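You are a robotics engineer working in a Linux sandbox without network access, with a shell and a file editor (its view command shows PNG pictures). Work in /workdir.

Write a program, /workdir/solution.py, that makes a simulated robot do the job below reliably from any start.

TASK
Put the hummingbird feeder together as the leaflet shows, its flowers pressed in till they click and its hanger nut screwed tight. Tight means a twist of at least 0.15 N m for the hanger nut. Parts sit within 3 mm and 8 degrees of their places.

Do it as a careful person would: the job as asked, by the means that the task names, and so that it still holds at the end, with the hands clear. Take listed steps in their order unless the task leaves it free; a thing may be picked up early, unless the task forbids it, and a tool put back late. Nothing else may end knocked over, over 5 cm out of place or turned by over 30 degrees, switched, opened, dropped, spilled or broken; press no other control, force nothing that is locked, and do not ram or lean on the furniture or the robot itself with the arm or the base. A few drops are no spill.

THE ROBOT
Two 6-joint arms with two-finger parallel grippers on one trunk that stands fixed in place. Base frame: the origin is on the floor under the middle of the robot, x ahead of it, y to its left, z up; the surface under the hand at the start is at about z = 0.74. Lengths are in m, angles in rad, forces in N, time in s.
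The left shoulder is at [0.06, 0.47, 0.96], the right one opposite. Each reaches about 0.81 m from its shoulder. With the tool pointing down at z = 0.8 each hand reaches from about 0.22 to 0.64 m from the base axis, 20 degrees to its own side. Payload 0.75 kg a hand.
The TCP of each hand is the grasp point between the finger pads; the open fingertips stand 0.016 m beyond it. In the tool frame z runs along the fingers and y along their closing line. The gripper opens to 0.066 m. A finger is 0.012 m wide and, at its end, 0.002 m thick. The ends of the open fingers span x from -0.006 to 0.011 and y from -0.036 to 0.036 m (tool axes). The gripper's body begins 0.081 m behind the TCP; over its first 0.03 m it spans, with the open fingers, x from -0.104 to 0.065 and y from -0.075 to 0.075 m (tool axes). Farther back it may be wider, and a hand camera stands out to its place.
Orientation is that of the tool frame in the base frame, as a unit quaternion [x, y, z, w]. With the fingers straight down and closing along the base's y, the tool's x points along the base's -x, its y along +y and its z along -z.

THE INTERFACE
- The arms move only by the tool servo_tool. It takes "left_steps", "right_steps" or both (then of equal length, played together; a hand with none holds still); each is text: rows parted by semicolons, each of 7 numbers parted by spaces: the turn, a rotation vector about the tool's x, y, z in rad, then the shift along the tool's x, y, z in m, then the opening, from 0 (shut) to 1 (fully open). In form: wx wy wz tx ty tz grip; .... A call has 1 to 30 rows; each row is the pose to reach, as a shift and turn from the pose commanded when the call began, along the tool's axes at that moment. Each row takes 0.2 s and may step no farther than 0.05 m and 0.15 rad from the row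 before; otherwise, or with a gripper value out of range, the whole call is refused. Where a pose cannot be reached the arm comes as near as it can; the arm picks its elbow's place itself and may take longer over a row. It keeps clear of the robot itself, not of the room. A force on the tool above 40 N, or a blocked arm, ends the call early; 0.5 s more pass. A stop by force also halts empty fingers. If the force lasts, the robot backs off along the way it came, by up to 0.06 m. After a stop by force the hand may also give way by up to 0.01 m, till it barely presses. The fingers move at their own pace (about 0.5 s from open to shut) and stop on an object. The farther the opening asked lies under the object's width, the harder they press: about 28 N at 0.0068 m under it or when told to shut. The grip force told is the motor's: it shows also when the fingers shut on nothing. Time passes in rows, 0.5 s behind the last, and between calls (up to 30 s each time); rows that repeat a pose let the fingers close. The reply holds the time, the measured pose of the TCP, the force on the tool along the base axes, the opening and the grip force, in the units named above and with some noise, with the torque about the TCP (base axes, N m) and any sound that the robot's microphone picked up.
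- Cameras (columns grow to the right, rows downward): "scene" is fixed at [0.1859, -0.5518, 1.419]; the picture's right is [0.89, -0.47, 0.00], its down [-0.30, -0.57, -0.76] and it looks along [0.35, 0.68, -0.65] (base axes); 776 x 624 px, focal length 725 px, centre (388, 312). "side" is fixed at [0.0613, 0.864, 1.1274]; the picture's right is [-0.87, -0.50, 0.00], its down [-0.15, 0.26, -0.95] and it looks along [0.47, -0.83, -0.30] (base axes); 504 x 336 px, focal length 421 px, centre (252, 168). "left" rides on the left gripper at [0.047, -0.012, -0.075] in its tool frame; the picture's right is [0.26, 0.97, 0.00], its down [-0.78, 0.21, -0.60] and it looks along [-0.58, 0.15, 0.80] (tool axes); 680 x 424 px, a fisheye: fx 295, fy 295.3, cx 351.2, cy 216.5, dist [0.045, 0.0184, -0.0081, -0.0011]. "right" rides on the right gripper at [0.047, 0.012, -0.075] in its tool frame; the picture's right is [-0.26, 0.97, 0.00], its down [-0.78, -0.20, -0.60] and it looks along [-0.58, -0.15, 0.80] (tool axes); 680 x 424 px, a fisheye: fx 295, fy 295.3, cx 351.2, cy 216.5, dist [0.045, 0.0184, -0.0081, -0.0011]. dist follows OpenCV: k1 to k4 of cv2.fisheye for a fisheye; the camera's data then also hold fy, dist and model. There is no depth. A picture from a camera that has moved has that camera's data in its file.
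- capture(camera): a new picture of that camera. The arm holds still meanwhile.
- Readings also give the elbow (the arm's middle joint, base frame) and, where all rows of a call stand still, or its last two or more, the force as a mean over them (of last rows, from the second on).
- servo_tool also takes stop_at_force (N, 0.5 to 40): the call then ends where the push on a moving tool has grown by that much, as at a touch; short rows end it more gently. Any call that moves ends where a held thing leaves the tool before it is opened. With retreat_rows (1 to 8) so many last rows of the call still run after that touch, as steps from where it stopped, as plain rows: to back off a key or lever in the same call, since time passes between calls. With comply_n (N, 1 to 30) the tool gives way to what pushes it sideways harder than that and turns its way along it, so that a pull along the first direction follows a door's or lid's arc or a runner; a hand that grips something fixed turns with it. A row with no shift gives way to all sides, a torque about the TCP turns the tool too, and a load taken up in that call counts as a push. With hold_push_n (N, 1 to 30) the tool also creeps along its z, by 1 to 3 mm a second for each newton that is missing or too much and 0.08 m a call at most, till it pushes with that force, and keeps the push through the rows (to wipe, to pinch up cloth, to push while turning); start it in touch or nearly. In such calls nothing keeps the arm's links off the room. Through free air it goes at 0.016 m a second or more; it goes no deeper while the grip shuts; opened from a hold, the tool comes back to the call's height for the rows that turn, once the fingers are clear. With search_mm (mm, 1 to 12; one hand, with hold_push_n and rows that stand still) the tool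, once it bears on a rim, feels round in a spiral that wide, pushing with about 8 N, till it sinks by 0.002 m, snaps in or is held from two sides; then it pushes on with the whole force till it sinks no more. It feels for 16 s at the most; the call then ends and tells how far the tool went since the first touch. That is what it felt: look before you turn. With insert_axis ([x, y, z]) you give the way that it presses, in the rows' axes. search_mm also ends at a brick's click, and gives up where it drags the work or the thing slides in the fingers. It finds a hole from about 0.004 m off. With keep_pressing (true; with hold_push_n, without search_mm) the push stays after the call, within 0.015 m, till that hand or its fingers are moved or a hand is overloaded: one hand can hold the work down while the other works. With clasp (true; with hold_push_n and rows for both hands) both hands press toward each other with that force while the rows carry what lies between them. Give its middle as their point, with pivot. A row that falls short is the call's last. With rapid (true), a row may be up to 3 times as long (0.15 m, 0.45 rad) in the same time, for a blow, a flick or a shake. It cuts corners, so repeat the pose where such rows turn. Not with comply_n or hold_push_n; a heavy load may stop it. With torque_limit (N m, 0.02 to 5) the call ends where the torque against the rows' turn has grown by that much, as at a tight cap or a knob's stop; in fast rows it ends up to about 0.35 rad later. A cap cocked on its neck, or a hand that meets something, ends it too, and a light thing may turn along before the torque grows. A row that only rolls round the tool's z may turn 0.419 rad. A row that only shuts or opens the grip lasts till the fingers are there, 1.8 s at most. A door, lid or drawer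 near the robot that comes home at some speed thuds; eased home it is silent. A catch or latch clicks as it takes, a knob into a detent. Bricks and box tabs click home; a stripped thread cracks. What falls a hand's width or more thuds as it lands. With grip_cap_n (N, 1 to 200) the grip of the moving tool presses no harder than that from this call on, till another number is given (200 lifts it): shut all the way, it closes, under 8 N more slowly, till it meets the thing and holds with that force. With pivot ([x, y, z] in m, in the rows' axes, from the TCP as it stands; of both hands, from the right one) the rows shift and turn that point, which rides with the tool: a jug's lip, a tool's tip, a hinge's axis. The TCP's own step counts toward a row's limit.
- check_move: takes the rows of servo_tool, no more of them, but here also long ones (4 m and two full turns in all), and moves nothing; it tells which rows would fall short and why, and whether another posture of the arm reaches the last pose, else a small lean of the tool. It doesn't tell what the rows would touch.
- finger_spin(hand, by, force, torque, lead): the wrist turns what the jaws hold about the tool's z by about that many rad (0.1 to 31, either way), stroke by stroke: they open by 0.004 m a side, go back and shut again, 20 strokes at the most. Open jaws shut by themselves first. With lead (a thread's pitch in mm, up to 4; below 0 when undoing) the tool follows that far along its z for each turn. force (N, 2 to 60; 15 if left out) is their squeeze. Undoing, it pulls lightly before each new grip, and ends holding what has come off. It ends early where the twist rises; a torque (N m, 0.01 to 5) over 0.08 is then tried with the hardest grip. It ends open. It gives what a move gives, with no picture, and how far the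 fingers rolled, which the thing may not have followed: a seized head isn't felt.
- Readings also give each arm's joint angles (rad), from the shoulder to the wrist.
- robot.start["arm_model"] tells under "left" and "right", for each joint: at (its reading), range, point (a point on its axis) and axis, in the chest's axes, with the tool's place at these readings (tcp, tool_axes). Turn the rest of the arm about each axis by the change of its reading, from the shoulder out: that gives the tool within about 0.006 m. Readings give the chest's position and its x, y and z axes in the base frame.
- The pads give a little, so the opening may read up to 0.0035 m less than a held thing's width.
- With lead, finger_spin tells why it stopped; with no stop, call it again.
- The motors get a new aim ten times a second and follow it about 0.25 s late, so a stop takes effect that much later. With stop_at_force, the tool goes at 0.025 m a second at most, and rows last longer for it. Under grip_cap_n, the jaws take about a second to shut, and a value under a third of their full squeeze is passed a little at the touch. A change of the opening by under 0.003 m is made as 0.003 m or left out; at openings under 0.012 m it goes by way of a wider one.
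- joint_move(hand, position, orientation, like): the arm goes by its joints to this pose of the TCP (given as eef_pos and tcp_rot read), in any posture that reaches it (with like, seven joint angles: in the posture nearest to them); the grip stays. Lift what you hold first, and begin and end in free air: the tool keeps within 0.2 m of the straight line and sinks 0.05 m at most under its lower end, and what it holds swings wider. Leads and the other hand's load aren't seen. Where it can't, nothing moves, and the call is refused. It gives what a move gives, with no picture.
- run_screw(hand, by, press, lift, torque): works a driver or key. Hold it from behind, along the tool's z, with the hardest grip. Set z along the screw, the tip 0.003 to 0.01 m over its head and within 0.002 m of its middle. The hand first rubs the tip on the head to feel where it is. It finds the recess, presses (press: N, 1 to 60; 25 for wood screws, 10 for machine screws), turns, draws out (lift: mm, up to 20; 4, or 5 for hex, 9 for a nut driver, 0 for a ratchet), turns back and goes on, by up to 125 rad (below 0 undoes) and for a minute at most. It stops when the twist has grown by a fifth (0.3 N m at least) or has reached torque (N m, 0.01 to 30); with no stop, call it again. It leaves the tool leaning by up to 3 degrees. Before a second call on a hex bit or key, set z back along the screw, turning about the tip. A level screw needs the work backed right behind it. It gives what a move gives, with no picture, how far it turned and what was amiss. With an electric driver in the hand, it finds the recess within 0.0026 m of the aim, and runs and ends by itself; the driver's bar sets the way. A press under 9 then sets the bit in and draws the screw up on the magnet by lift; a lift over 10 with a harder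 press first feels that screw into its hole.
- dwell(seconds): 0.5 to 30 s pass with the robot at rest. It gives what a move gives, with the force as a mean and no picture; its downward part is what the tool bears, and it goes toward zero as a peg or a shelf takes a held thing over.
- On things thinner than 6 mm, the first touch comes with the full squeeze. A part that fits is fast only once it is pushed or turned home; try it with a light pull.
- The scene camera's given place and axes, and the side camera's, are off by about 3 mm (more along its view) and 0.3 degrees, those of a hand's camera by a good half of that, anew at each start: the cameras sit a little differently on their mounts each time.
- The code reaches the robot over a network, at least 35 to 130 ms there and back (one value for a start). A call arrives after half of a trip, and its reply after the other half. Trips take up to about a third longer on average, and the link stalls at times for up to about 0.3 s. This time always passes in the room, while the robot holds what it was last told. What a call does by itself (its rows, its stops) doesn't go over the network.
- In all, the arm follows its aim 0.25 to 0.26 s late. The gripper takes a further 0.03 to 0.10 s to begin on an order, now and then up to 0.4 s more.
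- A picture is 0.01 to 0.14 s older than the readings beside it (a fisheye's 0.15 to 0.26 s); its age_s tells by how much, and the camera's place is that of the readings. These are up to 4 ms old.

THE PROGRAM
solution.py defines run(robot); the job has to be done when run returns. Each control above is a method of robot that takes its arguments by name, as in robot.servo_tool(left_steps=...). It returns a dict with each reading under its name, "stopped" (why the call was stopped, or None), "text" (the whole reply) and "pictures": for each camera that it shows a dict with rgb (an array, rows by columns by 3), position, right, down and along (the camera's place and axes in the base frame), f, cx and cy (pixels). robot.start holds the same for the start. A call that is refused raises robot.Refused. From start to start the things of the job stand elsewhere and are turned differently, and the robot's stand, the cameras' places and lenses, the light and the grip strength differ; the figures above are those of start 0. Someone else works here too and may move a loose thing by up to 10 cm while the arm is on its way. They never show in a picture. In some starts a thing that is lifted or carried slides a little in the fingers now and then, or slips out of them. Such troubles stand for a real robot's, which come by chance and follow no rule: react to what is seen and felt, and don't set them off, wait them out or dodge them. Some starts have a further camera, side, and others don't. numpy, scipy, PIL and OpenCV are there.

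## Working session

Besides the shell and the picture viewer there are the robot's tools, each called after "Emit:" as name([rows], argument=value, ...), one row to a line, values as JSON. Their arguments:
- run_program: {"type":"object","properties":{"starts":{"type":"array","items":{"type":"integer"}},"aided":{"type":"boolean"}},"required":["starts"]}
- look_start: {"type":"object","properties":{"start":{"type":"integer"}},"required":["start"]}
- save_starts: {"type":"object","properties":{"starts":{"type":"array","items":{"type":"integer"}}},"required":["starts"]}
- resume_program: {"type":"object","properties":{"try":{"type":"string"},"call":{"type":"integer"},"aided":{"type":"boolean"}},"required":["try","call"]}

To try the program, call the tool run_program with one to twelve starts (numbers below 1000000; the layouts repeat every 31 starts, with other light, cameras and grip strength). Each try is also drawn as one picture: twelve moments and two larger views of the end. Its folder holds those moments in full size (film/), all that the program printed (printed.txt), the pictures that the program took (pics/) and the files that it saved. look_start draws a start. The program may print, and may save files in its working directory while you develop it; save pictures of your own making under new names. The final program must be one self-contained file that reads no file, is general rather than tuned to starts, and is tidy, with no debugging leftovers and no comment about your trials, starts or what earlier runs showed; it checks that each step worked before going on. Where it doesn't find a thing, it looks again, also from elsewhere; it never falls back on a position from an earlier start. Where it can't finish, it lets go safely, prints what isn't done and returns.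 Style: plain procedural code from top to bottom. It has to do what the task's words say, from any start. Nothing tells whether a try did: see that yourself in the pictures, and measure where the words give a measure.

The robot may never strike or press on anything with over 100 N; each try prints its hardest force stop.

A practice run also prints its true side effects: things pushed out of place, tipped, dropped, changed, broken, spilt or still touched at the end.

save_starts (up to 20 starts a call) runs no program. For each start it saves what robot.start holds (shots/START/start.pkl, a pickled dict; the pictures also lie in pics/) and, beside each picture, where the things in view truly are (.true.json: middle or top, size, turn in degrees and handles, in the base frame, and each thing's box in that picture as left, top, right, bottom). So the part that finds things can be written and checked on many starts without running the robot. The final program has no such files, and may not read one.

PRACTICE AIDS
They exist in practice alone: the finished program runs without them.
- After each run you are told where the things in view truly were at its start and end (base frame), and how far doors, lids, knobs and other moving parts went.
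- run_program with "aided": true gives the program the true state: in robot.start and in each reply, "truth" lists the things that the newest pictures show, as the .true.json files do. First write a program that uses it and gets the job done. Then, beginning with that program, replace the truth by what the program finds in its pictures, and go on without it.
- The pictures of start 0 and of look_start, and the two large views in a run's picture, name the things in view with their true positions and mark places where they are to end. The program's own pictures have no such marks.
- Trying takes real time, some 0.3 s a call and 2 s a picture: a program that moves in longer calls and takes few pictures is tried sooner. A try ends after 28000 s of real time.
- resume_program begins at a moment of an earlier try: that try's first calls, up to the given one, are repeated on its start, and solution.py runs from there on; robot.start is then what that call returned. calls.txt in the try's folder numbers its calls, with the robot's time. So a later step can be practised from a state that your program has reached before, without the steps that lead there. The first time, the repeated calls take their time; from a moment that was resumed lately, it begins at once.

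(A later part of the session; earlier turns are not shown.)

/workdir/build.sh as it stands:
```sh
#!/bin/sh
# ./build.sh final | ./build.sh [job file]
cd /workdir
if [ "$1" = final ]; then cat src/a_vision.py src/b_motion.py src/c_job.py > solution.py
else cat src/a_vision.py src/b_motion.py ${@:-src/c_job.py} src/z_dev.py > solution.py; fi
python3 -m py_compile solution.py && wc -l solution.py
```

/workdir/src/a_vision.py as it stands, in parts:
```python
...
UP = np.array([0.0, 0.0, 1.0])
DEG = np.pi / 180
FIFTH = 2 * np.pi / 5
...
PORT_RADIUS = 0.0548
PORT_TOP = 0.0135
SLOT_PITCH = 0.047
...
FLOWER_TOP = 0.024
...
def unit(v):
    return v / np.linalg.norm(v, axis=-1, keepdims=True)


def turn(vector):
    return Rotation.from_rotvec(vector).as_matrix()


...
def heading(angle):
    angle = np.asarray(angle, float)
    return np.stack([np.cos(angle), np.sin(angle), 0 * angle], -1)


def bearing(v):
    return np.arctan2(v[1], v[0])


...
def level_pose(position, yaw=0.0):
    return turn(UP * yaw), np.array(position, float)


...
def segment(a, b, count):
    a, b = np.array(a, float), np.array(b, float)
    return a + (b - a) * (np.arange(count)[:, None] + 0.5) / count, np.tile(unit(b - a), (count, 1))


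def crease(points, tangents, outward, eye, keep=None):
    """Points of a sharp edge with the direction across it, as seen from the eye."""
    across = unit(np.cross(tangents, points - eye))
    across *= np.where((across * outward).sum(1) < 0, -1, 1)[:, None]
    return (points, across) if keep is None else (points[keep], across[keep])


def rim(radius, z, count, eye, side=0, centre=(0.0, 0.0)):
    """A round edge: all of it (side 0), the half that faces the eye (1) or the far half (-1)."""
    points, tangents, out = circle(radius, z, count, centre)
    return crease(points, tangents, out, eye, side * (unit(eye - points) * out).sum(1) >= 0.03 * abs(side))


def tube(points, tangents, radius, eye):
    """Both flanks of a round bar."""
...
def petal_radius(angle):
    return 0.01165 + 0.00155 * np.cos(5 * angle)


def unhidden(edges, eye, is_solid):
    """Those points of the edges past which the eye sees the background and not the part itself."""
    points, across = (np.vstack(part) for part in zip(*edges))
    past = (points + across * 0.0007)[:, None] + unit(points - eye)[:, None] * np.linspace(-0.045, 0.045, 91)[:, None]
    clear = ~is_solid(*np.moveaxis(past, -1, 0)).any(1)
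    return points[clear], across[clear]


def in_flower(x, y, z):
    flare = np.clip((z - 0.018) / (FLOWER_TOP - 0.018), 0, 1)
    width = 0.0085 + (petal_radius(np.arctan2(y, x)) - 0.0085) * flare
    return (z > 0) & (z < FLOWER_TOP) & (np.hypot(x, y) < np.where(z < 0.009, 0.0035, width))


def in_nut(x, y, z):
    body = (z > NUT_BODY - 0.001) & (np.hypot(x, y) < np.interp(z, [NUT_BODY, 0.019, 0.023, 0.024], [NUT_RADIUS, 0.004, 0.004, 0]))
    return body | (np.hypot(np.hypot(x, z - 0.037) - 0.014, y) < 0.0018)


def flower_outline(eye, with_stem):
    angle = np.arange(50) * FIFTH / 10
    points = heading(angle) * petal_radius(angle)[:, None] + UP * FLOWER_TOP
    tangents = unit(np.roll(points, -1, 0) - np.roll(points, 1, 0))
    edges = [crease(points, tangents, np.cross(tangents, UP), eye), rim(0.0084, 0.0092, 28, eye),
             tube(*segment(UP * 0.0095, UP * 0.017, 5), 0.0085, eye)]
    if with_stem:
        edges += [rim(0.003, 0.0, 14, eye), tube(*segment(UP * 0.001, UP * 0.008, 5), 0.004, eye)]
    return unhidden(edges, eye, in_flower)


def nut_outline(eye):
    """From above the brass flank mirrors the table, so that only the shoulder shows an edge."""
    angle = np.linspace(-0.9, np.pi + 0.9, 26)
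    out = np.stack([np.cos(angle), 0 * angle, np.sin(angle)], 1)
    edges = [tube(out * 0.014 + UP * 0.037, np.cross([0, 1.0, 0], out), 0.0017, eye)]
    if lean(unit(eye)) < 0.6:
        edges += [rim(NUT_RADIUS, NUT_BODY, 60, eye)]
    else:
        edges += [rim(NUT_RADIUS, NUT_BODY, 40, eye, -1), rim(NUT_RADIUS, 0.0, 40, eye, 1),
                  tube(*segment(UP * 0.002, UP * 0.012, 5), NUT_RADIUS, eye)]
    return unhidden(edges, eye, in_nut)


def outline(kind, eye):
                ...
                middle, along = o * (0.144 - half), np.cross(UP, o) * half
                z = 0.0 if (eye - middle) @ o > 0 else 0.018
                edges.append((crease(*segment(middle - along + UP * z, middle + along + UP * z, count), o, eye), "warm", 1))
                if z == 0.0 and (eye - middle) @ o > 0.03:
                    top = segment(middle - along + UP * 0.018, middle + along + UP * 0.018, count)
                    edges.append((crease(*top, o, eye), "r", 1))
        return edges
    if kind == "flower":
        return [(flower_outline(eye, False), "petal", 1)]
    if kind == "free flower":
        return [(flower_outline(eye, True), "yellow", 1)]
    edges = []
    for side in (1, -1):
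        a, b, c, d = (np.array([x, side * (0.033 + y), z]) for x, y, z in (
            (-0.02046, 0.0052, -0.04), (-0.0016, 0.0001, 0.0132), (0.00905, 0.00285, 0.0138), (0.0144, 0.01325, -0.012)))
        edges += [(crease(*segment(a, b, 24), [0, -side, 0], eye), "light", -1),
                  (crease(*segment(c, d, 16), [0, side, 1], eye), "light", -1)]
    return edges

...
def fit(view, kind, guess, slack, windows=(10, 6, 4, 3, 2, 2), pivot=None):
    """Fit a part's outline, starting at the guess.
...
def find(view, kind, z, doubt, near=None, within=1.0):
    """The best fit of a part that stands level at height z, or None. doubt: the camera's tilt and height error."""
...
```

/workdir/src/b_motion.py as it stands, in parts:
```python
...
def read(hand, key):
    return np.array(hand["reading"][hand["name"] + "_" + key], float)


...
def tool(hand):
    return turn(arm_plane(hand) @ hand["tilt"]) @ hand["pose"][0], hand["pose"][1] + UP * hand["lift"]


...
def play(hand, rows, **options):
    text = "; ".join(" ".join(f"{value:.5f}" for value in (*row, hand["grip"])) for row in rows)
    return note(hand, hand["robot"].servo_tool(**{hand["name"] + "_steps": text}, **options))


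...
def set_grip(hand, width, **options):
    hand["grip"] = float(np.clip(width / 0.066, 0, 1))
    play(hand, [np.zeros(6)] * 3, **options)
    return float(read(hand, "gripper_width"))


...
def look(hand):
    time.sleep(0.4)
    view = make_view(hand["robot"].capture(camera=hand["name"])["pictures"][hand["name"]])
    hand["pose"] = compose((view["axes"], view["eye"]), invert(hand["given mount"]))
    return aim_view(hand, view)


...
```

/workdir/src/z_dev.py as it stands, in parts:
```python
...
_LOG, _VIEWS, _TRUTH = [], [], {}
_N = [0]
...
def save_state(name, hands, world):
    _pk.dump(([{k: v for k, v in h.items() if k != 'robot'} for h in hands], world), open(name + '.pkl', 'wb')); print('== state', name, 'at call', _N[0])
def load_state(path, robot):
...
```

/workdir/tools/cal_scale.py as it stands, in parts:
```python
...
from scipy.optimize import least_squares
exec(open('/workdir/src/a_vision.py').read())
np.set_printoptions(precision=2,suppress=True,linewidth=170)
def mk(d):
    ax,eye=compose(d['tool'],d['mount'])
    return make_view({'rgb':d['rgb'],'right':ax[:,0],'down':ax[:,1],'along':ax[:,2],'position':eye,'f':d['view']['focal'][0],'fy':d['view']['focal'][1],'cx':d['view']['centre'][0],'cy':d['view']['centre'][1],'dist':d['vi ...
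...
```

```bash
cd /workdir && python3 - <<'EOF'
s=open('src/a_vision.py').read()
old=s[s.index('def in_flower'):s.index('def in_nut')]
s=s.replace(old,'''def in_flower(x, y, z):
    flare = np.clip((z - 0.018) / 0.0043, 0, 1)
    width = 0.0085 + (petal_radius(np.arctan2(y, x)) - 0.0085) * flare
    return (z > 0) & (z < FLOWER_TOP) & (np.hypot(x, y) < np.where(z < 0.0094, 0.0035, width))


''')
old=s[s.index('def flower_outline'):s.index('def nut_outline')]
s=s.replace(old,'''def flower_outline(eye, with_stem):
    angle = np.arange(50) * FIFTH / 10
    points = heading(angle) * petal_radius(angle)[:, None] + UP * FLOWER_TOP
    tangents = unit(np.roll(points, -1, 0) - np.roll(points, 1, 0))
    out = np.cross(tangents, UP)
    points[((eye - points) * out).sum(1) > 0, 2] -= 0.0017
    edges = [crease(points, tangents, out, eye), rim(0.0085, 0.0094, 28, eye),
             tube(*segment(UP * 0.0105, UP * 0.017, 4), 0.0085, eye)]
    if with_stem:
        edges += [rim(0.003, 0.0, 14, eye), tube(*segment(UP * 0.001, UP * 0.008, 5), 0.004, eye)]
    return unhidden(edges, eye, in_flower)


''')
s=s.replace('''        return [(flower_outline(eye, False), "petal", 1)]''','''        return [(flower_outline(eye, False), "petal", 1), (rim(0.00135, 0.0169, 8, eye), "light", -1)]''')
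s=s.replace('''        return [(flower_outline(eye, True), "yellow", 1)]''','''        return [(flower_outline(eye, True), "petal", 1), (rim(0.00135, 0.0169, 8, eye), "light", -1)]''')
s=s.replace('return 0.01165 + 0.00155 * np.cos(5 * angle)','return 0.01168 + 0.00156 * np.cos(5 * angle)').replace('PORT_TOP = 0.0135','PORT_TOP = 0.0142')
open('src/a_vision.py','w').write(s)
EOF
python3 tools/cal_scale.py 017_start0 017_start1 017_start2 | grep -v cup | cut -c1-200; ./build.sh exp/e12.py
```

```text
017_start0 nut scale 0.977 rot [-1.12 -2.02 -1.43] P-true [ 2.13 -6.67  4.45] rms [0.34 0.18 0.3 ] tilt [-0.1 -1.6] score [0.89 0.9  0.85 0.89 0.85 0.86 0.85 0.77]
017_start0 flower scale 0.989 rot [-0.83 -1.09 -1.06] P-true [ 0.85 -7.3   1.95] rms [0.27 0.21 0.57] tilt [2.06 0.9 ] score [0.91 0.9  0.83 0.9  0.91 0.89 0.82 0.75]
017_start1 nut [0, 0, 0, 0, 0, 0, 0, 0]
017_start1 flower scale 1.008 rot [-0.58 -0.67  0.95] P-true [ 0.04 -0.62  0.67] rms [0.31 0.22 0.28] tilt [ 1.42 -0.48] score [0.88 0.91 0.9  0.81 0.84 0.81 0.84 0.86]
017_start2 nut scale 0.979 rot [ 1.47 -1.93 -1.27] P-true [ 4.81 -3.87  3.73] rms [0.34 0.12 0.9 ] tilt [-0.48  1.6 ] score [0.81 0.8  0.83 0.77 0.76 0.77 0.61 0.59]
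017_start2 flower scale 0.999 rot [ 1.3  -0.83 -0.95] P-true [ 0.73 -3.33  1.4 ] rms [0.33 0.45 0.29] tilt [1.83 1.19] score [0.9  0.91 0.92 0.85 0.87 0.9  0.81 0.87]
715 solution.py
```

Emit:
resume_program(try="015_start0", call=225, aided=true)

```text
start 0: the program ran to its end; ended at 339 s after 31 calls; force stops 0; side effects: none; picture: runs/018_start0/film.png
truly, at the start (base frame, m): feeder dish middle [0.535, 0.095, 0.789], turned -121.0 degrees; feeder cover middle [0.42, 0.371, 0.755], turned -109.0 degrees; ant moat cup middle [0.571, -0.108, 0.754], turned -122.0 degrees; flower port middle [0.483, -0.061, 0.761], turned -92.0 degrees; flower port middle [0.481, -0.108, 0.761], turned -92.0 degrees; flower port middle [0.479, -0.155, 0.761], turned -92.0 degrees; flower port middle [0.477, -0.202, 0.761], turned -92.0 degrees; flower port middle [0.475, -0.249, 0.761], turned -92.0 degrees; hanger nut middle [0.583, -0.219, 0.766], turned -119.0 degrees; flower holder middle [0.479, -0.155, 0.749], turned -92.0 degrees
truly, at the end (base frame, m): feeder dish middle [0.277, -0.063, 0.789], turned 177.0 degrees; feeder cover middle [0.277, -0.063, 0.782], turned -144.0 degrees; ant moat cup middle [0.276, -0.063, 0.811], turned -177.0 degrees; flower port middle [0.482, -0.063, 0.761], turned -93.0 degrees; flower port middle [0.479, -0.11, 0.761], turned -93.0 degrees; flower port middle [0.477, -0.157, 0.761], turned -93.0 degrees; flower port middle [0.474, -0.204, 0.761], turned -93.0 degrees; flower port middle [0.226, -0.08, 0.784], turned -105.0 degrees; hanger nut middle [0.277, -0.063, 0.858], turned 93.0 degrees; flower holder middle [0.477, -0.157, 0.749], turned -93.0 degrees
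ed right t256 tcp[ 578.9 -222.8  761.5] tilt[-0.1 -1.3  0. ] lift4.1 F[-11.6  -5.4   3.5] w49.9
nut [ 581.  -223.3  746.8] hanger nut c[0.583, -0.219, 0.766] foot0.740 yaw-119 tilt0 in tool [-1.6 -2.2 14.7]
#14 shut right t259 tcp[ 578.7 -223.9  760.6] tilt[-0.1 -1.3  0. ] lift4.1 F[-14.8  -7.7   3.4] w25.0
#15 lifted right t260 tcp[ 576.7 -224.7  790.9] tilt[-0.1 -1.3  0. ] lift4.1 F[-0.1  0.1 -4.7] w25.0
held [ 578.9 -221.   775.4] [-1.2 -3. ] [ 3.3 -1.9  2.1  0.4  3.8 -2.8] 0.684931506849315 hanger nut c[0.579, -0.219, 0.797] foot0.771 yaw-117 tilt1
held [-5.5 -0.5 16.3]
cover [283.5 -61.  767. ] feeder cover c[0.283, -0.057, 0.782] foot0.767 yaw-92 tilt0
#19  right t266 tcp[289.8 -59.6 903.9] tilt[-1.1 -1.2  0. ] lift2.9 F[ 1.9  1.6 -2.7] w25.0
cup [284.1 -59.7 797.5] ant moat cup c[0.284, -0.056, 0.811] foot0.797 yaw-125 tilt0
25 hover t 272.5 [-1.  -0.3  2.4] F [-0.7 -1.4  2. ] Tz -0.11 true [-3. -2.] foot 0.838 tilt 2 yaw -146.0 cover [0.283, -0.057, 0.782] 0 -92.0
== state s8 at call 25
27 pressed t 275.2 [ 1.7  1.  -4.8] F [1.7 2.3 9.5] Tz -0.04 true [0. 0.] foot 0.831 tilt 0 yaw -146.0 cover [0.283, -0.057, 0.782] 0 -92.0
29 pressed t 277.9 [ 1.6  1.  -4.8] F [1.6 3.  6.6] Tz -0.03 true [0. 0.] foot 0.831 tilt 0 yaw -146.0 cover [0.283, -0.057, 0.782] 0 -92.0
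== state s9 at call 29
   [30 finger_spin] fingers rolled: 2.129 | strokes: 4
31 spun t 338.7 [ -6.6  -5.5 -17.7] F [-0.1 -1.6  1.7] Tz 0.12 true [0. 0.] foot 0.831 tilt 0 yaw 93.0 cover [0.277, -0.063, 0.782] 0 -144.0
clock: 338.7
left_eef_pos: [0.3305, 0.251, 0.9766]
left_tcp_rot: [-0.001, 0.999, -0.012, -0.033]
left_contact_force: [0.3, 0.7, 0.4]
left_mean force: [-0.06, 0.08, -0.27]
left_torque: [0.0, 0.03, 0.0]
left_gripper_width: 0.0659
left_gripper_force: 0.1
left_joint angles: [0.648, 0.024, 0.0, 1.824, 0.061, 1.332, 0.634]
left_elbow: [0.114, 0.43, 1.258]
right_eef_pos: [0.2785, -0.061, 0.8336]
right_tcp_rot: [0.771, 0.636, -0.02, -0.002]
right_contact_force: [-0.1, -1.6, 1.7]
right_mean force: [-0.83, -2.13, 1.66]
right_torque: [-0.08, 0.03, 0.12]
right_gripper_width: 0.0659
right_gripper_force: 0.0
right_joint angles: [1.072, 0.562, 0.0, 1.527, 0.019, 1.087, 2.822]
right_elbow: [0.161, -0.2849, 1.1818]
chest position: [-0.0002, 0.0002, 0.9602]
chest axes: [[1.0, 0.0, 0.0], [0.0, 1.0, 0.0], [0.0, 0.0, 1.0]]
fingers rolled: 2.129
strokes: 4
[{'name': 'hanger nut', 'centre': [0.277, -0.063, 0.858], 'size': [0.032, 0.027, 0.053], 'yaw': 93.0, 'tilt': 0, 'foot_top_z': [0.831, 0.884]}]
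```

```bash
cd /workdir && cat runs/018_start0/printed.txt | cut -c1-400 | head -24
```

```text
nut [ 582.7 -221.6  742.8] 62.7338468528803 hanger nut c[0.583, -0.219, 0.766] foot0.740 yaw-119 tilt0
#3  right t246 tcp[ 595.3 -212.2  843.9] tilt[-0.1 -1.3  0. ] lift4.1 F[1.3 0.7 2.5] w65.9
yaw 62.7338468528803 25.51041631544511 0.514085216460763
nut [ 580.9 -222.1  746.4] 61.3469203254236 hanger nut c[0.583, -0.219, 0.766] foot0.740 yaw-119 tilt0
#5  right t249 tcp[ 580.1 -224.8  802.7] tilt[-0.1 -1.3  0. ] lift4.1 F[-16.   -7.8   1.5] w49.9
#7 settled right t252 tcp[ 579.6 -222.1  787.9] tilt[-0.1 -1.3  0. ] lift4.1 F[12.6  5.7 -2.1] w49.9
nut [ 581.2 -222.4  746.5] 61.549410501118295 hanger nut c[0.583, -0.219, 0.766] foot0.740 yaw-119 tilt0
#8  right t252 tcp[ 579.  -222.8  787.7] tilt[-0.1 -1.3  0. ] lift4.1 F[12.6  5.7 -2.1] w49.9
#12 settled right t256 tcp[ 578.9 -222.8  761.5] tilt[-0.1 -1.3  0. ] lift4.1 F[-11.6  -5.4   3.5] w49.9
nut [ 581.  -223.3  746.8] hanger nut c[0.583, -0.219, 0.766] foot0.740 yaw-119 tilt0 in tool [-1.6 -2.2 14.7]
#14 shut right t259 tcp[ 578.7 -223.9  760.6] tilt[-0.1 -1.3  0. ] lift4.1 F[-14.8  -7.7   3.4] w25.0
#15 lifted right t260 tcp[ 576.7 -224.7  790.9] tilt[-0.1 -1.3  0. ] lift4.1 F[-0.1  0.1 -4.7] w25.0
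held [ 578.9 -221.   775.4] [-1.2 -3. ] [ 3.3 -1.9  2.1  0.4  3.8 -2.8] 0.684931506849315 hanger nut c[0.579, -0.219, 0.797] foot0.771 yaw-117 tilt1
held [-5.5 -0.5 16.3]
cover [283.5 -61.  767. ] feeder cover c[0.283, -0.057, 0.782] foot0.767 yaw-92 tilt0
#19  right t266 tcp[289.8 -59.6 903.9] tilt[-1.1 -1.2  0. ] lift2.9 F[ 1.9  1.6 -2.7] w25.0
cup [284.1 -59.7 797.5] ant moat cup c[0.284, -0.056, 0.811] foot0.797 yaw-125 tilt0
25 hover t 272.5 [-1.  -0.3  2.4] F [-0.7 -1.4  2. ] Tz -0.11 true [-3. -2.] foot 0.838 tilt 2 yaw -146.0 cover [0.283, -0.057, 0.782] 0 -92.0
== state s8 at call 25
27 pressed t 275.2 [ 1.7  1.  -4.8] F [1.7 2.3 9.5] Tz -0.04 true [0. 0.] foot 0.831 tilt 0 yaw -146.0 cover [0.283, -0.057, 0.782] 0 -92.0
29 pressed t 277.9 [ 1.6  1.  -4.8] F [1.6 3.  6.6] Tz -0.03 true [0. 0.] foot 0.831 tilt 0 yaw -146.0 cover [0.283, -0.057, 0.782] 0 -92.0
== state s9 at call 29
   [30 finger_spin] fingers rolled: 2.129 | strokes: 4
31 spun t 338.7 [ -6.6  -5.5 -17.7] F [-0.1 -1.6  1.7] Tz 0.12 true [0. 0.] foot 0.831 tilt 0 yaw 93.0 cover [0.277, -0.063, 0.782] 0 -144.0
```

```bash
cd /workdir && python3 tools/ov.py 018 view/g.png 3 1.5 180,0,520,320 13 16 19 25 29 31; cat > exp/e14.py <<'EOF'
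def run(robot):
    hands, world = load_state('/workdir/runs/018_start0/s9.pkl', robot); left, right = hands
    cover, held, yaw, rod = world['cover'], world['held'], world['yaw'], world['rod']
    def rel(tag, pic=True):
        if pic: look(right)
        cu, di = _TRUTH['hanger nut'][0], _TRUTH['feeder cover'][0]; dish = _TRUTH.get('feeder dish', [{'yaw': 0}])[0]
        print(_N[0], tag, 't', right['reading']['clock'], (tool(right)[1] - rod) * 1e3, 'j7 %.2f' % read(right, 'joint angles')[6], 'F', read(right, 'contact_force'), 'Tz %.2f' % read(right, 'torque')[2], 'w %.1f' % (read(right, 'gripper_width') * 1e3), 'foot', cu['foot_top_z'][0], 'tilt', cu['tilt'], 'yaw', cu['yaw'], 'cover', di['centre'], di['yaw'], 'dish', dish['yaw'])
    def roll(by, step=0.35, **o):
        n = int(abs(by) / step) + 1
        play(right, [[0, 0, by * min(k / n, 1), 0, 0, 0] for k in range(1, n + 2)], **o)
    rel('start')
    roll(1.57 - read(right, 'joint angles')[6], hold_push_n=2, torque_limit=0.15); rel('first')
    for i in range(14):
        set_grip(right, 0.038)
        roll(-np.pi); rel('  back', i < 3)
        set_grip(right, 0.0)
        roll(np.pi, hold_push_n=2, torque_limit=0.15); stop = right['reading']['stopped']; rel('stroke %d' % i)
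        if stop: break
        if i == 5: save_state('s10', hands, world)
    save_state('s11', hands, world)
EOF
./build.sh exp/e14.py
```

```text
692 solution.py
```

View /workdir/view/g.png

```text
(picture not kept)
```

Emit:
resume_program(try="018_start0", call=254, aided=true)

```text
start 0: the program ran to its end; ended at 467 s after 76 calls; force stops 0; side effects: hb hanger is still touched; picture: runs/019_start0/film.png
truly, at the start (base frame, m): feeder dish middle [0.535, 0.095, 0.789], turned -121.0 degrees; feeder cover middle [0.42, 0.371, 0.755], turned -109.0 degrees; ant moat cup middle [0.571, -0.108, 0.754], turned -122.0 degrees; flower port middle [0.483, -0.061, 0.761], turned -92.0 degrees; flower port middle [0.481, -0.108, 0.761], turned -92.0 degrees; flower port middle [0.479, -0.155, 0.761], turned -92.0 degrees; flower port middle [0.477, -0.202, 0.761], turned -92.0 degrees; flower port middle [0.475, -0.249, 0.761], turned -92.0 degrees; hanger nut middle [0.583, -0.219, 0.766], turned -119.0 degrees; flower holder middle [0.479, -0.155, 0.749], turned -92.0 degrees
truly, at the end (base frame, m): feeder dish middle [0.276, -0.057, 0.789], turned -160.0 degrees; feeder cover middle [0.276, -0.057, 0.782], turned -120.0 degrees; ant moat cup middle [0.277, -0.058, 0.811], turned 21.0 degrees; flower port middle [0.482, -0.063, 0.761], turned -93.0 degrees; flower port middle [0.479, -0.11, 0.761], turned -93.0 degrees; flower port middle [0.477, -0.157, 0.761], turned -93.0 degrees; flower port middle [0.474, -0.204, 0.761], turned -93.0 degrees; flower port middle [0.236, -0.093, 0.784], turned -81.0 degrees; hanger nut middle [0.276, -0.057, 0.852], turned 172.0 degrees; flower holder middle [0.477, -0.157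, 0.749], turned -93.0 degrees
state s10 at call 36
38   back t 353.7 [-5.1 -1.9 -0.9] j7 -1.57 F [-0.7 -0.4  6.7] Tz -0.13 w 33.1 foot 0.828 tilt 0 yaw 163.0 cover [0.277, -0.06, 0.782] -113.0 dish -152.0
41 stroke 6 t 359.8 [-5.  -0.9 -1.7] j7 1.56 F [ 0.1 -0.3  6.9] Tz 0.13 w 24.6 foot 0.828 tilt 0 yaw -11.0 cover [0.277, -0.059, 0.782] -114.0 dish -153.0
43   back t 369.8 [-3.4 -2.1 -1.2] j7 -1.56 F [-0.7 -2.4  6.2] Tz -0.13 w 32.0 foot 0.828 tilt 0 yaw -11.0 cover [0.277, -0.059, 0.782] -114.0 dish -153.0
46 stroke 7 t 375.8 [-5.  -0.8 -2.2] j7 1.56 F [ 0.4 -1.1  7.1] Tz 0.10 w 24.2 foot 0.827 tilt 0 yaw 171.0 cover [0.278, -0.059, 0.782] -116.0 dish -155.0
48   back t 385.7 [-3.8 -1.6 -1.8] j7 -1.57 F [-1.5 -1.6  6.5] Tz -0.15 w 31.6 foot 0.827 tilt 0 yaw 171.0 cover [0.278, -0.059, 0.782] -115.0 dish -155.0
51 stroke 8 t 390.6 [-3.6 -1.8 -2.4] j7 1.56 F [0.8 0.1 8.4] Tz 0.10 w 24.2 foot 0.827 tilt 0 yaw -8.0 cover [0.278, -0.059, 0.782] -115.0 dish -155.0
53   back t 400.6 [-3.4 -1.9 -2.3] j7 -1.56 F [0.  0.4 9. ] Tz -0.18 w 31.6 foot 0.827 tilt 0 yaw -8.0 cover [0.278, -0.059, 0.782] -115.0 dish -155.0
56 stroke 9 t 405.3 [-3.8 -1.1 -4.2] j7 1.55 F [1.1 2.3 6.3] Tz 0.17 w 22.6 foot 0.826 tilt 0 yaw 173.0 cover [0.278, -0.058, 0.782] -115.0 dish -155.0
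58   back t 415.2 [-4.3 -1.  -3.7] j7 -1.56 F [-0.7  0.6  7.1] Tz -0.14 w 30.0 foot 0.826 tilt 0 yaw 173.0 cover [0.278, -0.058, 0.782] -115.0 dish -155.0
61 stroke 10 t 420.9 [-3.  -1.6 -4.9] j7 1.55 F [ 0.4 -0.8  6.4] Tz 0.15 w 22.6 foot 0.826 tilt 0 yaw -8.0 cover [0.278, -0.059, 0.782] -115.0 dish -155.0
63   back t 430.9 [-4.5 -1.4 -4.5] j7 -1.57 F [-1.1 -2.2  7.5] Tz -0.14 w 30.0 foot 0.826 tilt 0 yaw -8.0 cover [0.278, -0.059, 0.782] -115.0 dish -155.0
66 stroke 11 t 435.8 [-3.6 -1.  -5.3] j7 1.56 F [-0.6 -0.5  4.9] Tz 0.19 w 22.6 foot 0.825 tilt 0 yaw 172.0 cover [0.278, -0.058, 0.782] -133.0 dish -172.0
68   back t 445.7 [-4.  -1.4 -4.8] j7 -1.57 F [-1.6 -1.3  5.9] Tz -0.24 w 29.6 foot 0.825 tilt 0 yaw -11.0 cover [0.279, -0.06, 0.782] 44.0 dish 4.0
71 stroke 12 t 451.1 [-3.7 -0.9 -5.5] j7 1.55 F [ 0.6 -0.5  6.2] Tz 0.25 w 22.6 foot 0.825 tilt 0 yaw 172.0 cover [0.276, -0.057, 0.782] -127.0 dish -166.0
73   back t 461.0 [-4.4 -0.6 -4.9] j7 -1.57 F [-0.5  0.1  5.8] Tz -0.28 w 30.4 foot 0.825 tilt 0 yaw -11.0 cover [0.28, -0.06, 0.782] 50.0 dish 11.0
76 stroke 13 t 466.7 [-2.7 -1.8 -6.1] j7 1.56 F [1.  1.5 7.4] Tz 0.22 w 22.6 foot 0.825 tilt 0 yaw 172.0 cover [0.276, -0.057, 0.782] -120.0 dish -160.0
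== state s11 at call 76
```

```bash
cd /workdir && cat runs/019_start0/printed.txt | cut -c1-300 | head -24
```

```text
1 start t 278.3 [-3.4 -1.9 11.6] j7 0.49 F [1.9 1.2 6.1] Tz -0.07 w 25.0 foot 0.831 tilt 0 yaw -146.0 cover [0.283, -0.057, 0.782] -92.0 dish -131.0
3 first t 281.7 [-3.5 -0.2 11.4] j7 1.56 F [2.  6.4 5.3] Tz 0.13 w 25.0 foot 0.831 tilt 0 yaw 153.0 cover [0.282, -0.061, 0.782] -94.0 dish -133.0
6   back t 287.0 [-4.6 -4.4  9.2] j7 -1.57 F [-1.5 -0.6  2.2] Tz -0.11 w 37.8 foot 0.831 tilt 0 yaw 153.0 cover [0.282, -0.061, 0.782] -94.0 dish -133.0
9 stroke 0 t 292.7 [-1.5 -4.1  8.2] j7 1.56 F [ 0.8 -1.2  6.2] Tz 0.11 w 26.1 foot 0.831 tilt 0 yaw -26.0 cover [0.277, -0.06, 0.782] -100.0 dish -139.0
12   back t 297.6 [-3.  -4.3  7.1] j7 -1.57 F [1.4 3.2 1.7] Tz -0.08 w 38.2 foot 0.831 tilt 0 yaw -26.0 cover [0.277, -0.06, 0.782] -100.0 dish -139.0
15 stroke 1 t 303.3 [-5.  -0.1  6. ] j7 1.56 F [-0.6  0.9  4.7] Tz 0.12 w 25.7 foot 0.83 tilt 0 yaw 157.0 cover [0.278, -0.059, 0.782] -102.0 dish -141.0
18   back t 308.2 [-5.8 -3.7  3.7] j7 -1.56 F [-0.6  0.2  2.2] Tz -0.15 w 37.4 foot 0.83 tilt 0 yaw 157.0 cover [0.278, -0.059, 0.782] -102.0 dish -141.0
21 stroke 2 t 314.2 [-3.3 -2.8  2.4] j7 1.56 F [-1.  -3.5  5. ] Tz 0.08 w 25.7 foot 0.83 tilt 0 yaw -22.0 cover [0.277, -0.059, 0.782] -105.0 dish -144.0
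23   back t 319.2 [-5.7 -2.2  1.1] j7 -1.57 F [-0.2  0.8  4.3] Tz -0.12 w 36.7 foot 0.83 tilt 0 yaw -22.0 cover [0.279, -0.062, 0.782] -104.0 dish -144.0
26 stroke 3 t 324.1 [-1.9 -3.   0.2] j7 1.56 F [ 0.6 -0.4  4.9] Tz 0.10 w 25.7 foot 0.829 tilt 0 yaw 159.0 cover [0.277, -0.06, 0.782] -109.0 dish -148.0
28   back t 328.8 [-5.5 -1.2  0.3] j7 -1.56 F [-2.2 -0.6  4.8] Tz -0.14 w 35.5 foot 0.829 tilt 0 yaw 160.0 cover [0.278, -0.062, 0.782] -108.0 dish -148.0
31 stroke 4 t 333.7 [-2.  -3.1 -0.6] j7 1.56 F [ 0.6 -0.9  7.3] Tz 0.11 w 25.4 foot 0.829 tilt 0 yaw -19.0 cover [0.277, -0.059, 0.782] -112.0 dish -151.0
33   back t 338.6 [-5.8 -0.9 -0.2] j7 -1.57 F [0.7 1.9 6.8] Tz -0.11 w 34.3 foot 0.829 tilt 0 yaw -19.0 cover [0.277, -0.06, 0.782] -111.0 dish -151.0
36 stroke 5 t 343.7 [-3.8 -2.7 -1.2] j7 1.56 F [0.9 0.1 7.4] Tz 0.13 w 25.4 foot 0.828 tilt 0 yaw 163.0 cover [0.277, -0.06, 0.782] -113.0 dish -152.0
== state s10 at call 36
38   back t 353.7 [-5.1 -1.9 -0.9] j7 -1.57 F [-0.7 -0.4  6.7] Tz -0.13 w 33.1 foot 0.828 tilt 0 yaw 163.0 cover [0.277, -0.06, 0.782] -113.0 dish -152.0
41 stroke 6 t 359.8 [-5.  -0.9 -1.7] j7 1.56 F [ 0.1 -0.3  6.9] Tz 0.13 w 24.6 foot 0.828 tilt 0 yaw -11.0 cover [0.277, -0.059, 0.782] -114.0 dish -153.0
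43   back t 369.8 [-3.4 -2.1 -1.2] j7 -1.56 F [-0.7 -2.4  6.2] Tz -0.13 w 32.0 foot 0.828 tilt 0 yaw -11.0 cover [0.277, -0.059, 0.782] -114.0 dish -153.0
46 stroke 7 t 375.8 [-5.  -0.8 -2.2] j7 1.56 F [ 0.4 -1.1  7.1] Tz 0.10 w 24.2 foot 0.827 tilt 0 yaw 171.0 cover [0.278, -0.059, 0.782] -116.0 dish -155.0
48   back t 385.7 [-3.8 -1.6 -1.8] j7 -1.57 F [-1.5 -1.6  6.5] Tz -0.15 w 31.6 foot 0.827 tilt 0 yaw 171.0 cover [0.278, -0.059, 0.782] -115.0 dish -155.0
51 stroke 8 t 390.6 [-3.6 -1.8 -2.4] j7 1.56 F [0.8 0.1 8.4] Tz 0.10 w 24.2 foot 0.827 tilt 0 yaw -8.0 cover [0.278, -0.059, 0.782] -115.0 dish -155.0
53   back t 400.6 [-3.4 -1.9 -2.3] j7 -1.56 F [0.  0.4 9. ] Tz -0.18 w 31.6 foot 0.827 tilt 0 yaw -8.0 cover [0.278, -0.059, 0.782] -115.0 dish -155.0
56 stroke 9 t 405.3 [-3.8 -1.1 -4.2] j7 1.55 F [1.1 2.3 6.3] Tz 0.17 w 22.6 foot 0.826 tilt 0 yaw 173.0 cover [0.278, -0.058, 0.782] -115.0 dish -155.0
58   back t 415.2 [-4.3 -1.  -3.7] j7 -1.56 F [-0.7  0.6  7.1] Tz -0.14 w 30.0 foot 0.826 tilt 0 yaw 173.0 cover [0.278, -0.058, 0.782] -115.0 dish -155.0
```

```bash
cd /workdir
cat > /tmp/scan.py <<'EOF'
exec(open('/workdir/tools/cal_scale.py').read().split("if __name__")[0])
data={}
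for run in ('017_start0','017_start2'):
    data[run]=[]
    for d in pickle.load(open('/workdir/runs/%s/cal.pkl'%run,'rb')):
        if d['kind']=='nut':
            v=mk(d); r=find(v,'nut',d['p'][2],(0.03,0.006),d['p'],0.02); data[run].append((v,r['pose']))
for NUT_BODY in (0.0138,0.015,0.016,0.017):
  for NUT_RADIUS in (0.0126,0.013):
    out='%.1f %.1f'%(NUT_BODY*1e3,NUT_RADIUS*1e3)
    for run in data:
        E,Q,S,A=[],[],[],[]
        for v,p in data[run]:
            r=fit(v,'nut',level_pose(p[1],bearing(p[0][:,0])),(0.08,0.3,0.03,0.03),(6,4,3,2,2))
            S.append(r['score']); E.append(v['eye']); Q.append(r['pose'][1]-v['eye']); A.append(r['pose'][0][:2,2]/DEG)
        E,Q=np.array(E),np.array(Q)
        f=lambda x:np.r_[((E+x[3]*Q@turn(x[4:7]).T-x[:3])*1e3).ravel(),x[4:7]/0.1]
        x=least_squares(f,np.r_[E[0]+Q[0],1,0,0,0],loss='soft_l1',f_scale=.5).x
        out+=' | scale %.3f rms %.2f dtilt %s sd %.1f z %.1f score %.2f near %.2f'%(x[3],f(x)[:-3].std(),np.mean(A,0)-np.array([-x[5],x[4]])/DEG,np.std(A,0).mean(),(E+Q)[-2:,2].mean()*1e3,np.mean(S),np.mean(S[-2:]))
    print(out)
EOF
python3 /tmp/scan.py
```

```text
13.8 12.6 | scale 0.992 rms 0.32 dtilt [-3.11 -1.19] sd 0.7 z 741.5 score 0.81 near 0.77 | scale 0.998 rms 0.57 dtilt [-3.65  0.11] sd 0.9 z 740.1 score 0.70 near 0.58
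13.8 13.0 | scale 0.974 rms 0.32 dtilt [-1.85 -0.35] sd 0.5 z 739.3 score 0.86 near 0.83 | scale 0.975 rms 0.51 dtilt [-1.9   0.13] sd 0.5 z 737.2 score 0.77 near 0.65
15.0 12.6 | scale 1.004 rms 0.22 dtilt [-2.01 -0.96] sd 0.5 z 741.2 score 0.82 near 0.81 | scale 1.003 rms 0.42 dtilt [-2.33  0.82] sd 1.0 z 739.7 score 0.73 near 0.63
15.0 13.0 | scale 0.982 rms 0.24 dtilt [-0.59 -0.16] sd 0.3 z 739.0 score 0.87 near 0.86 | scale 0.977 rms 0.38 dtilt [-0.53  0.62] sd 0.6 z 737.4 score 0.79 near 0.72
16.0 12.6 | scale 1.012 rms 0.19 dtilt [-0.95 -0.79] sd 0.4 z 740.9 score 0.83 near 0.82 | scale 1.004 rms 0.27 dtilt [-1.14  1.25] sd 1.2 z 740.0 score 0.76 near 0.71
16.0 13.0 | scale 0.988 rms 0.25 dtilt [0.54 0.05] sd 0.3 z 738.9 score 0.87 near 0.85 | scale 0.984 rms 0.36 dtilt [0.54 1.14] sd 0.6 z 737.4 score 0.79 near 0.75
17.0 12.6 | scale 1.019 rms 0.23 dtilt [ 0.16 -0.58] sd 0.3 z 740.8 score 0.83 near 0.82 | scale 1.009 rms 0.33 dtilt [-0.02  1.82] sd 1.2 z 739.9 score 0.77 near 0.73
17.0 13.0 | scale 0.996 rms 0.32 dtilt [1.85 0.43] sd 0.4 z 738.7 score 0.86 near 0.83 | scale 0.993 rms 0.47 dtilt [1.61 1.68] sd 0.5 z 737.4 score 0.80 near 0.74
```

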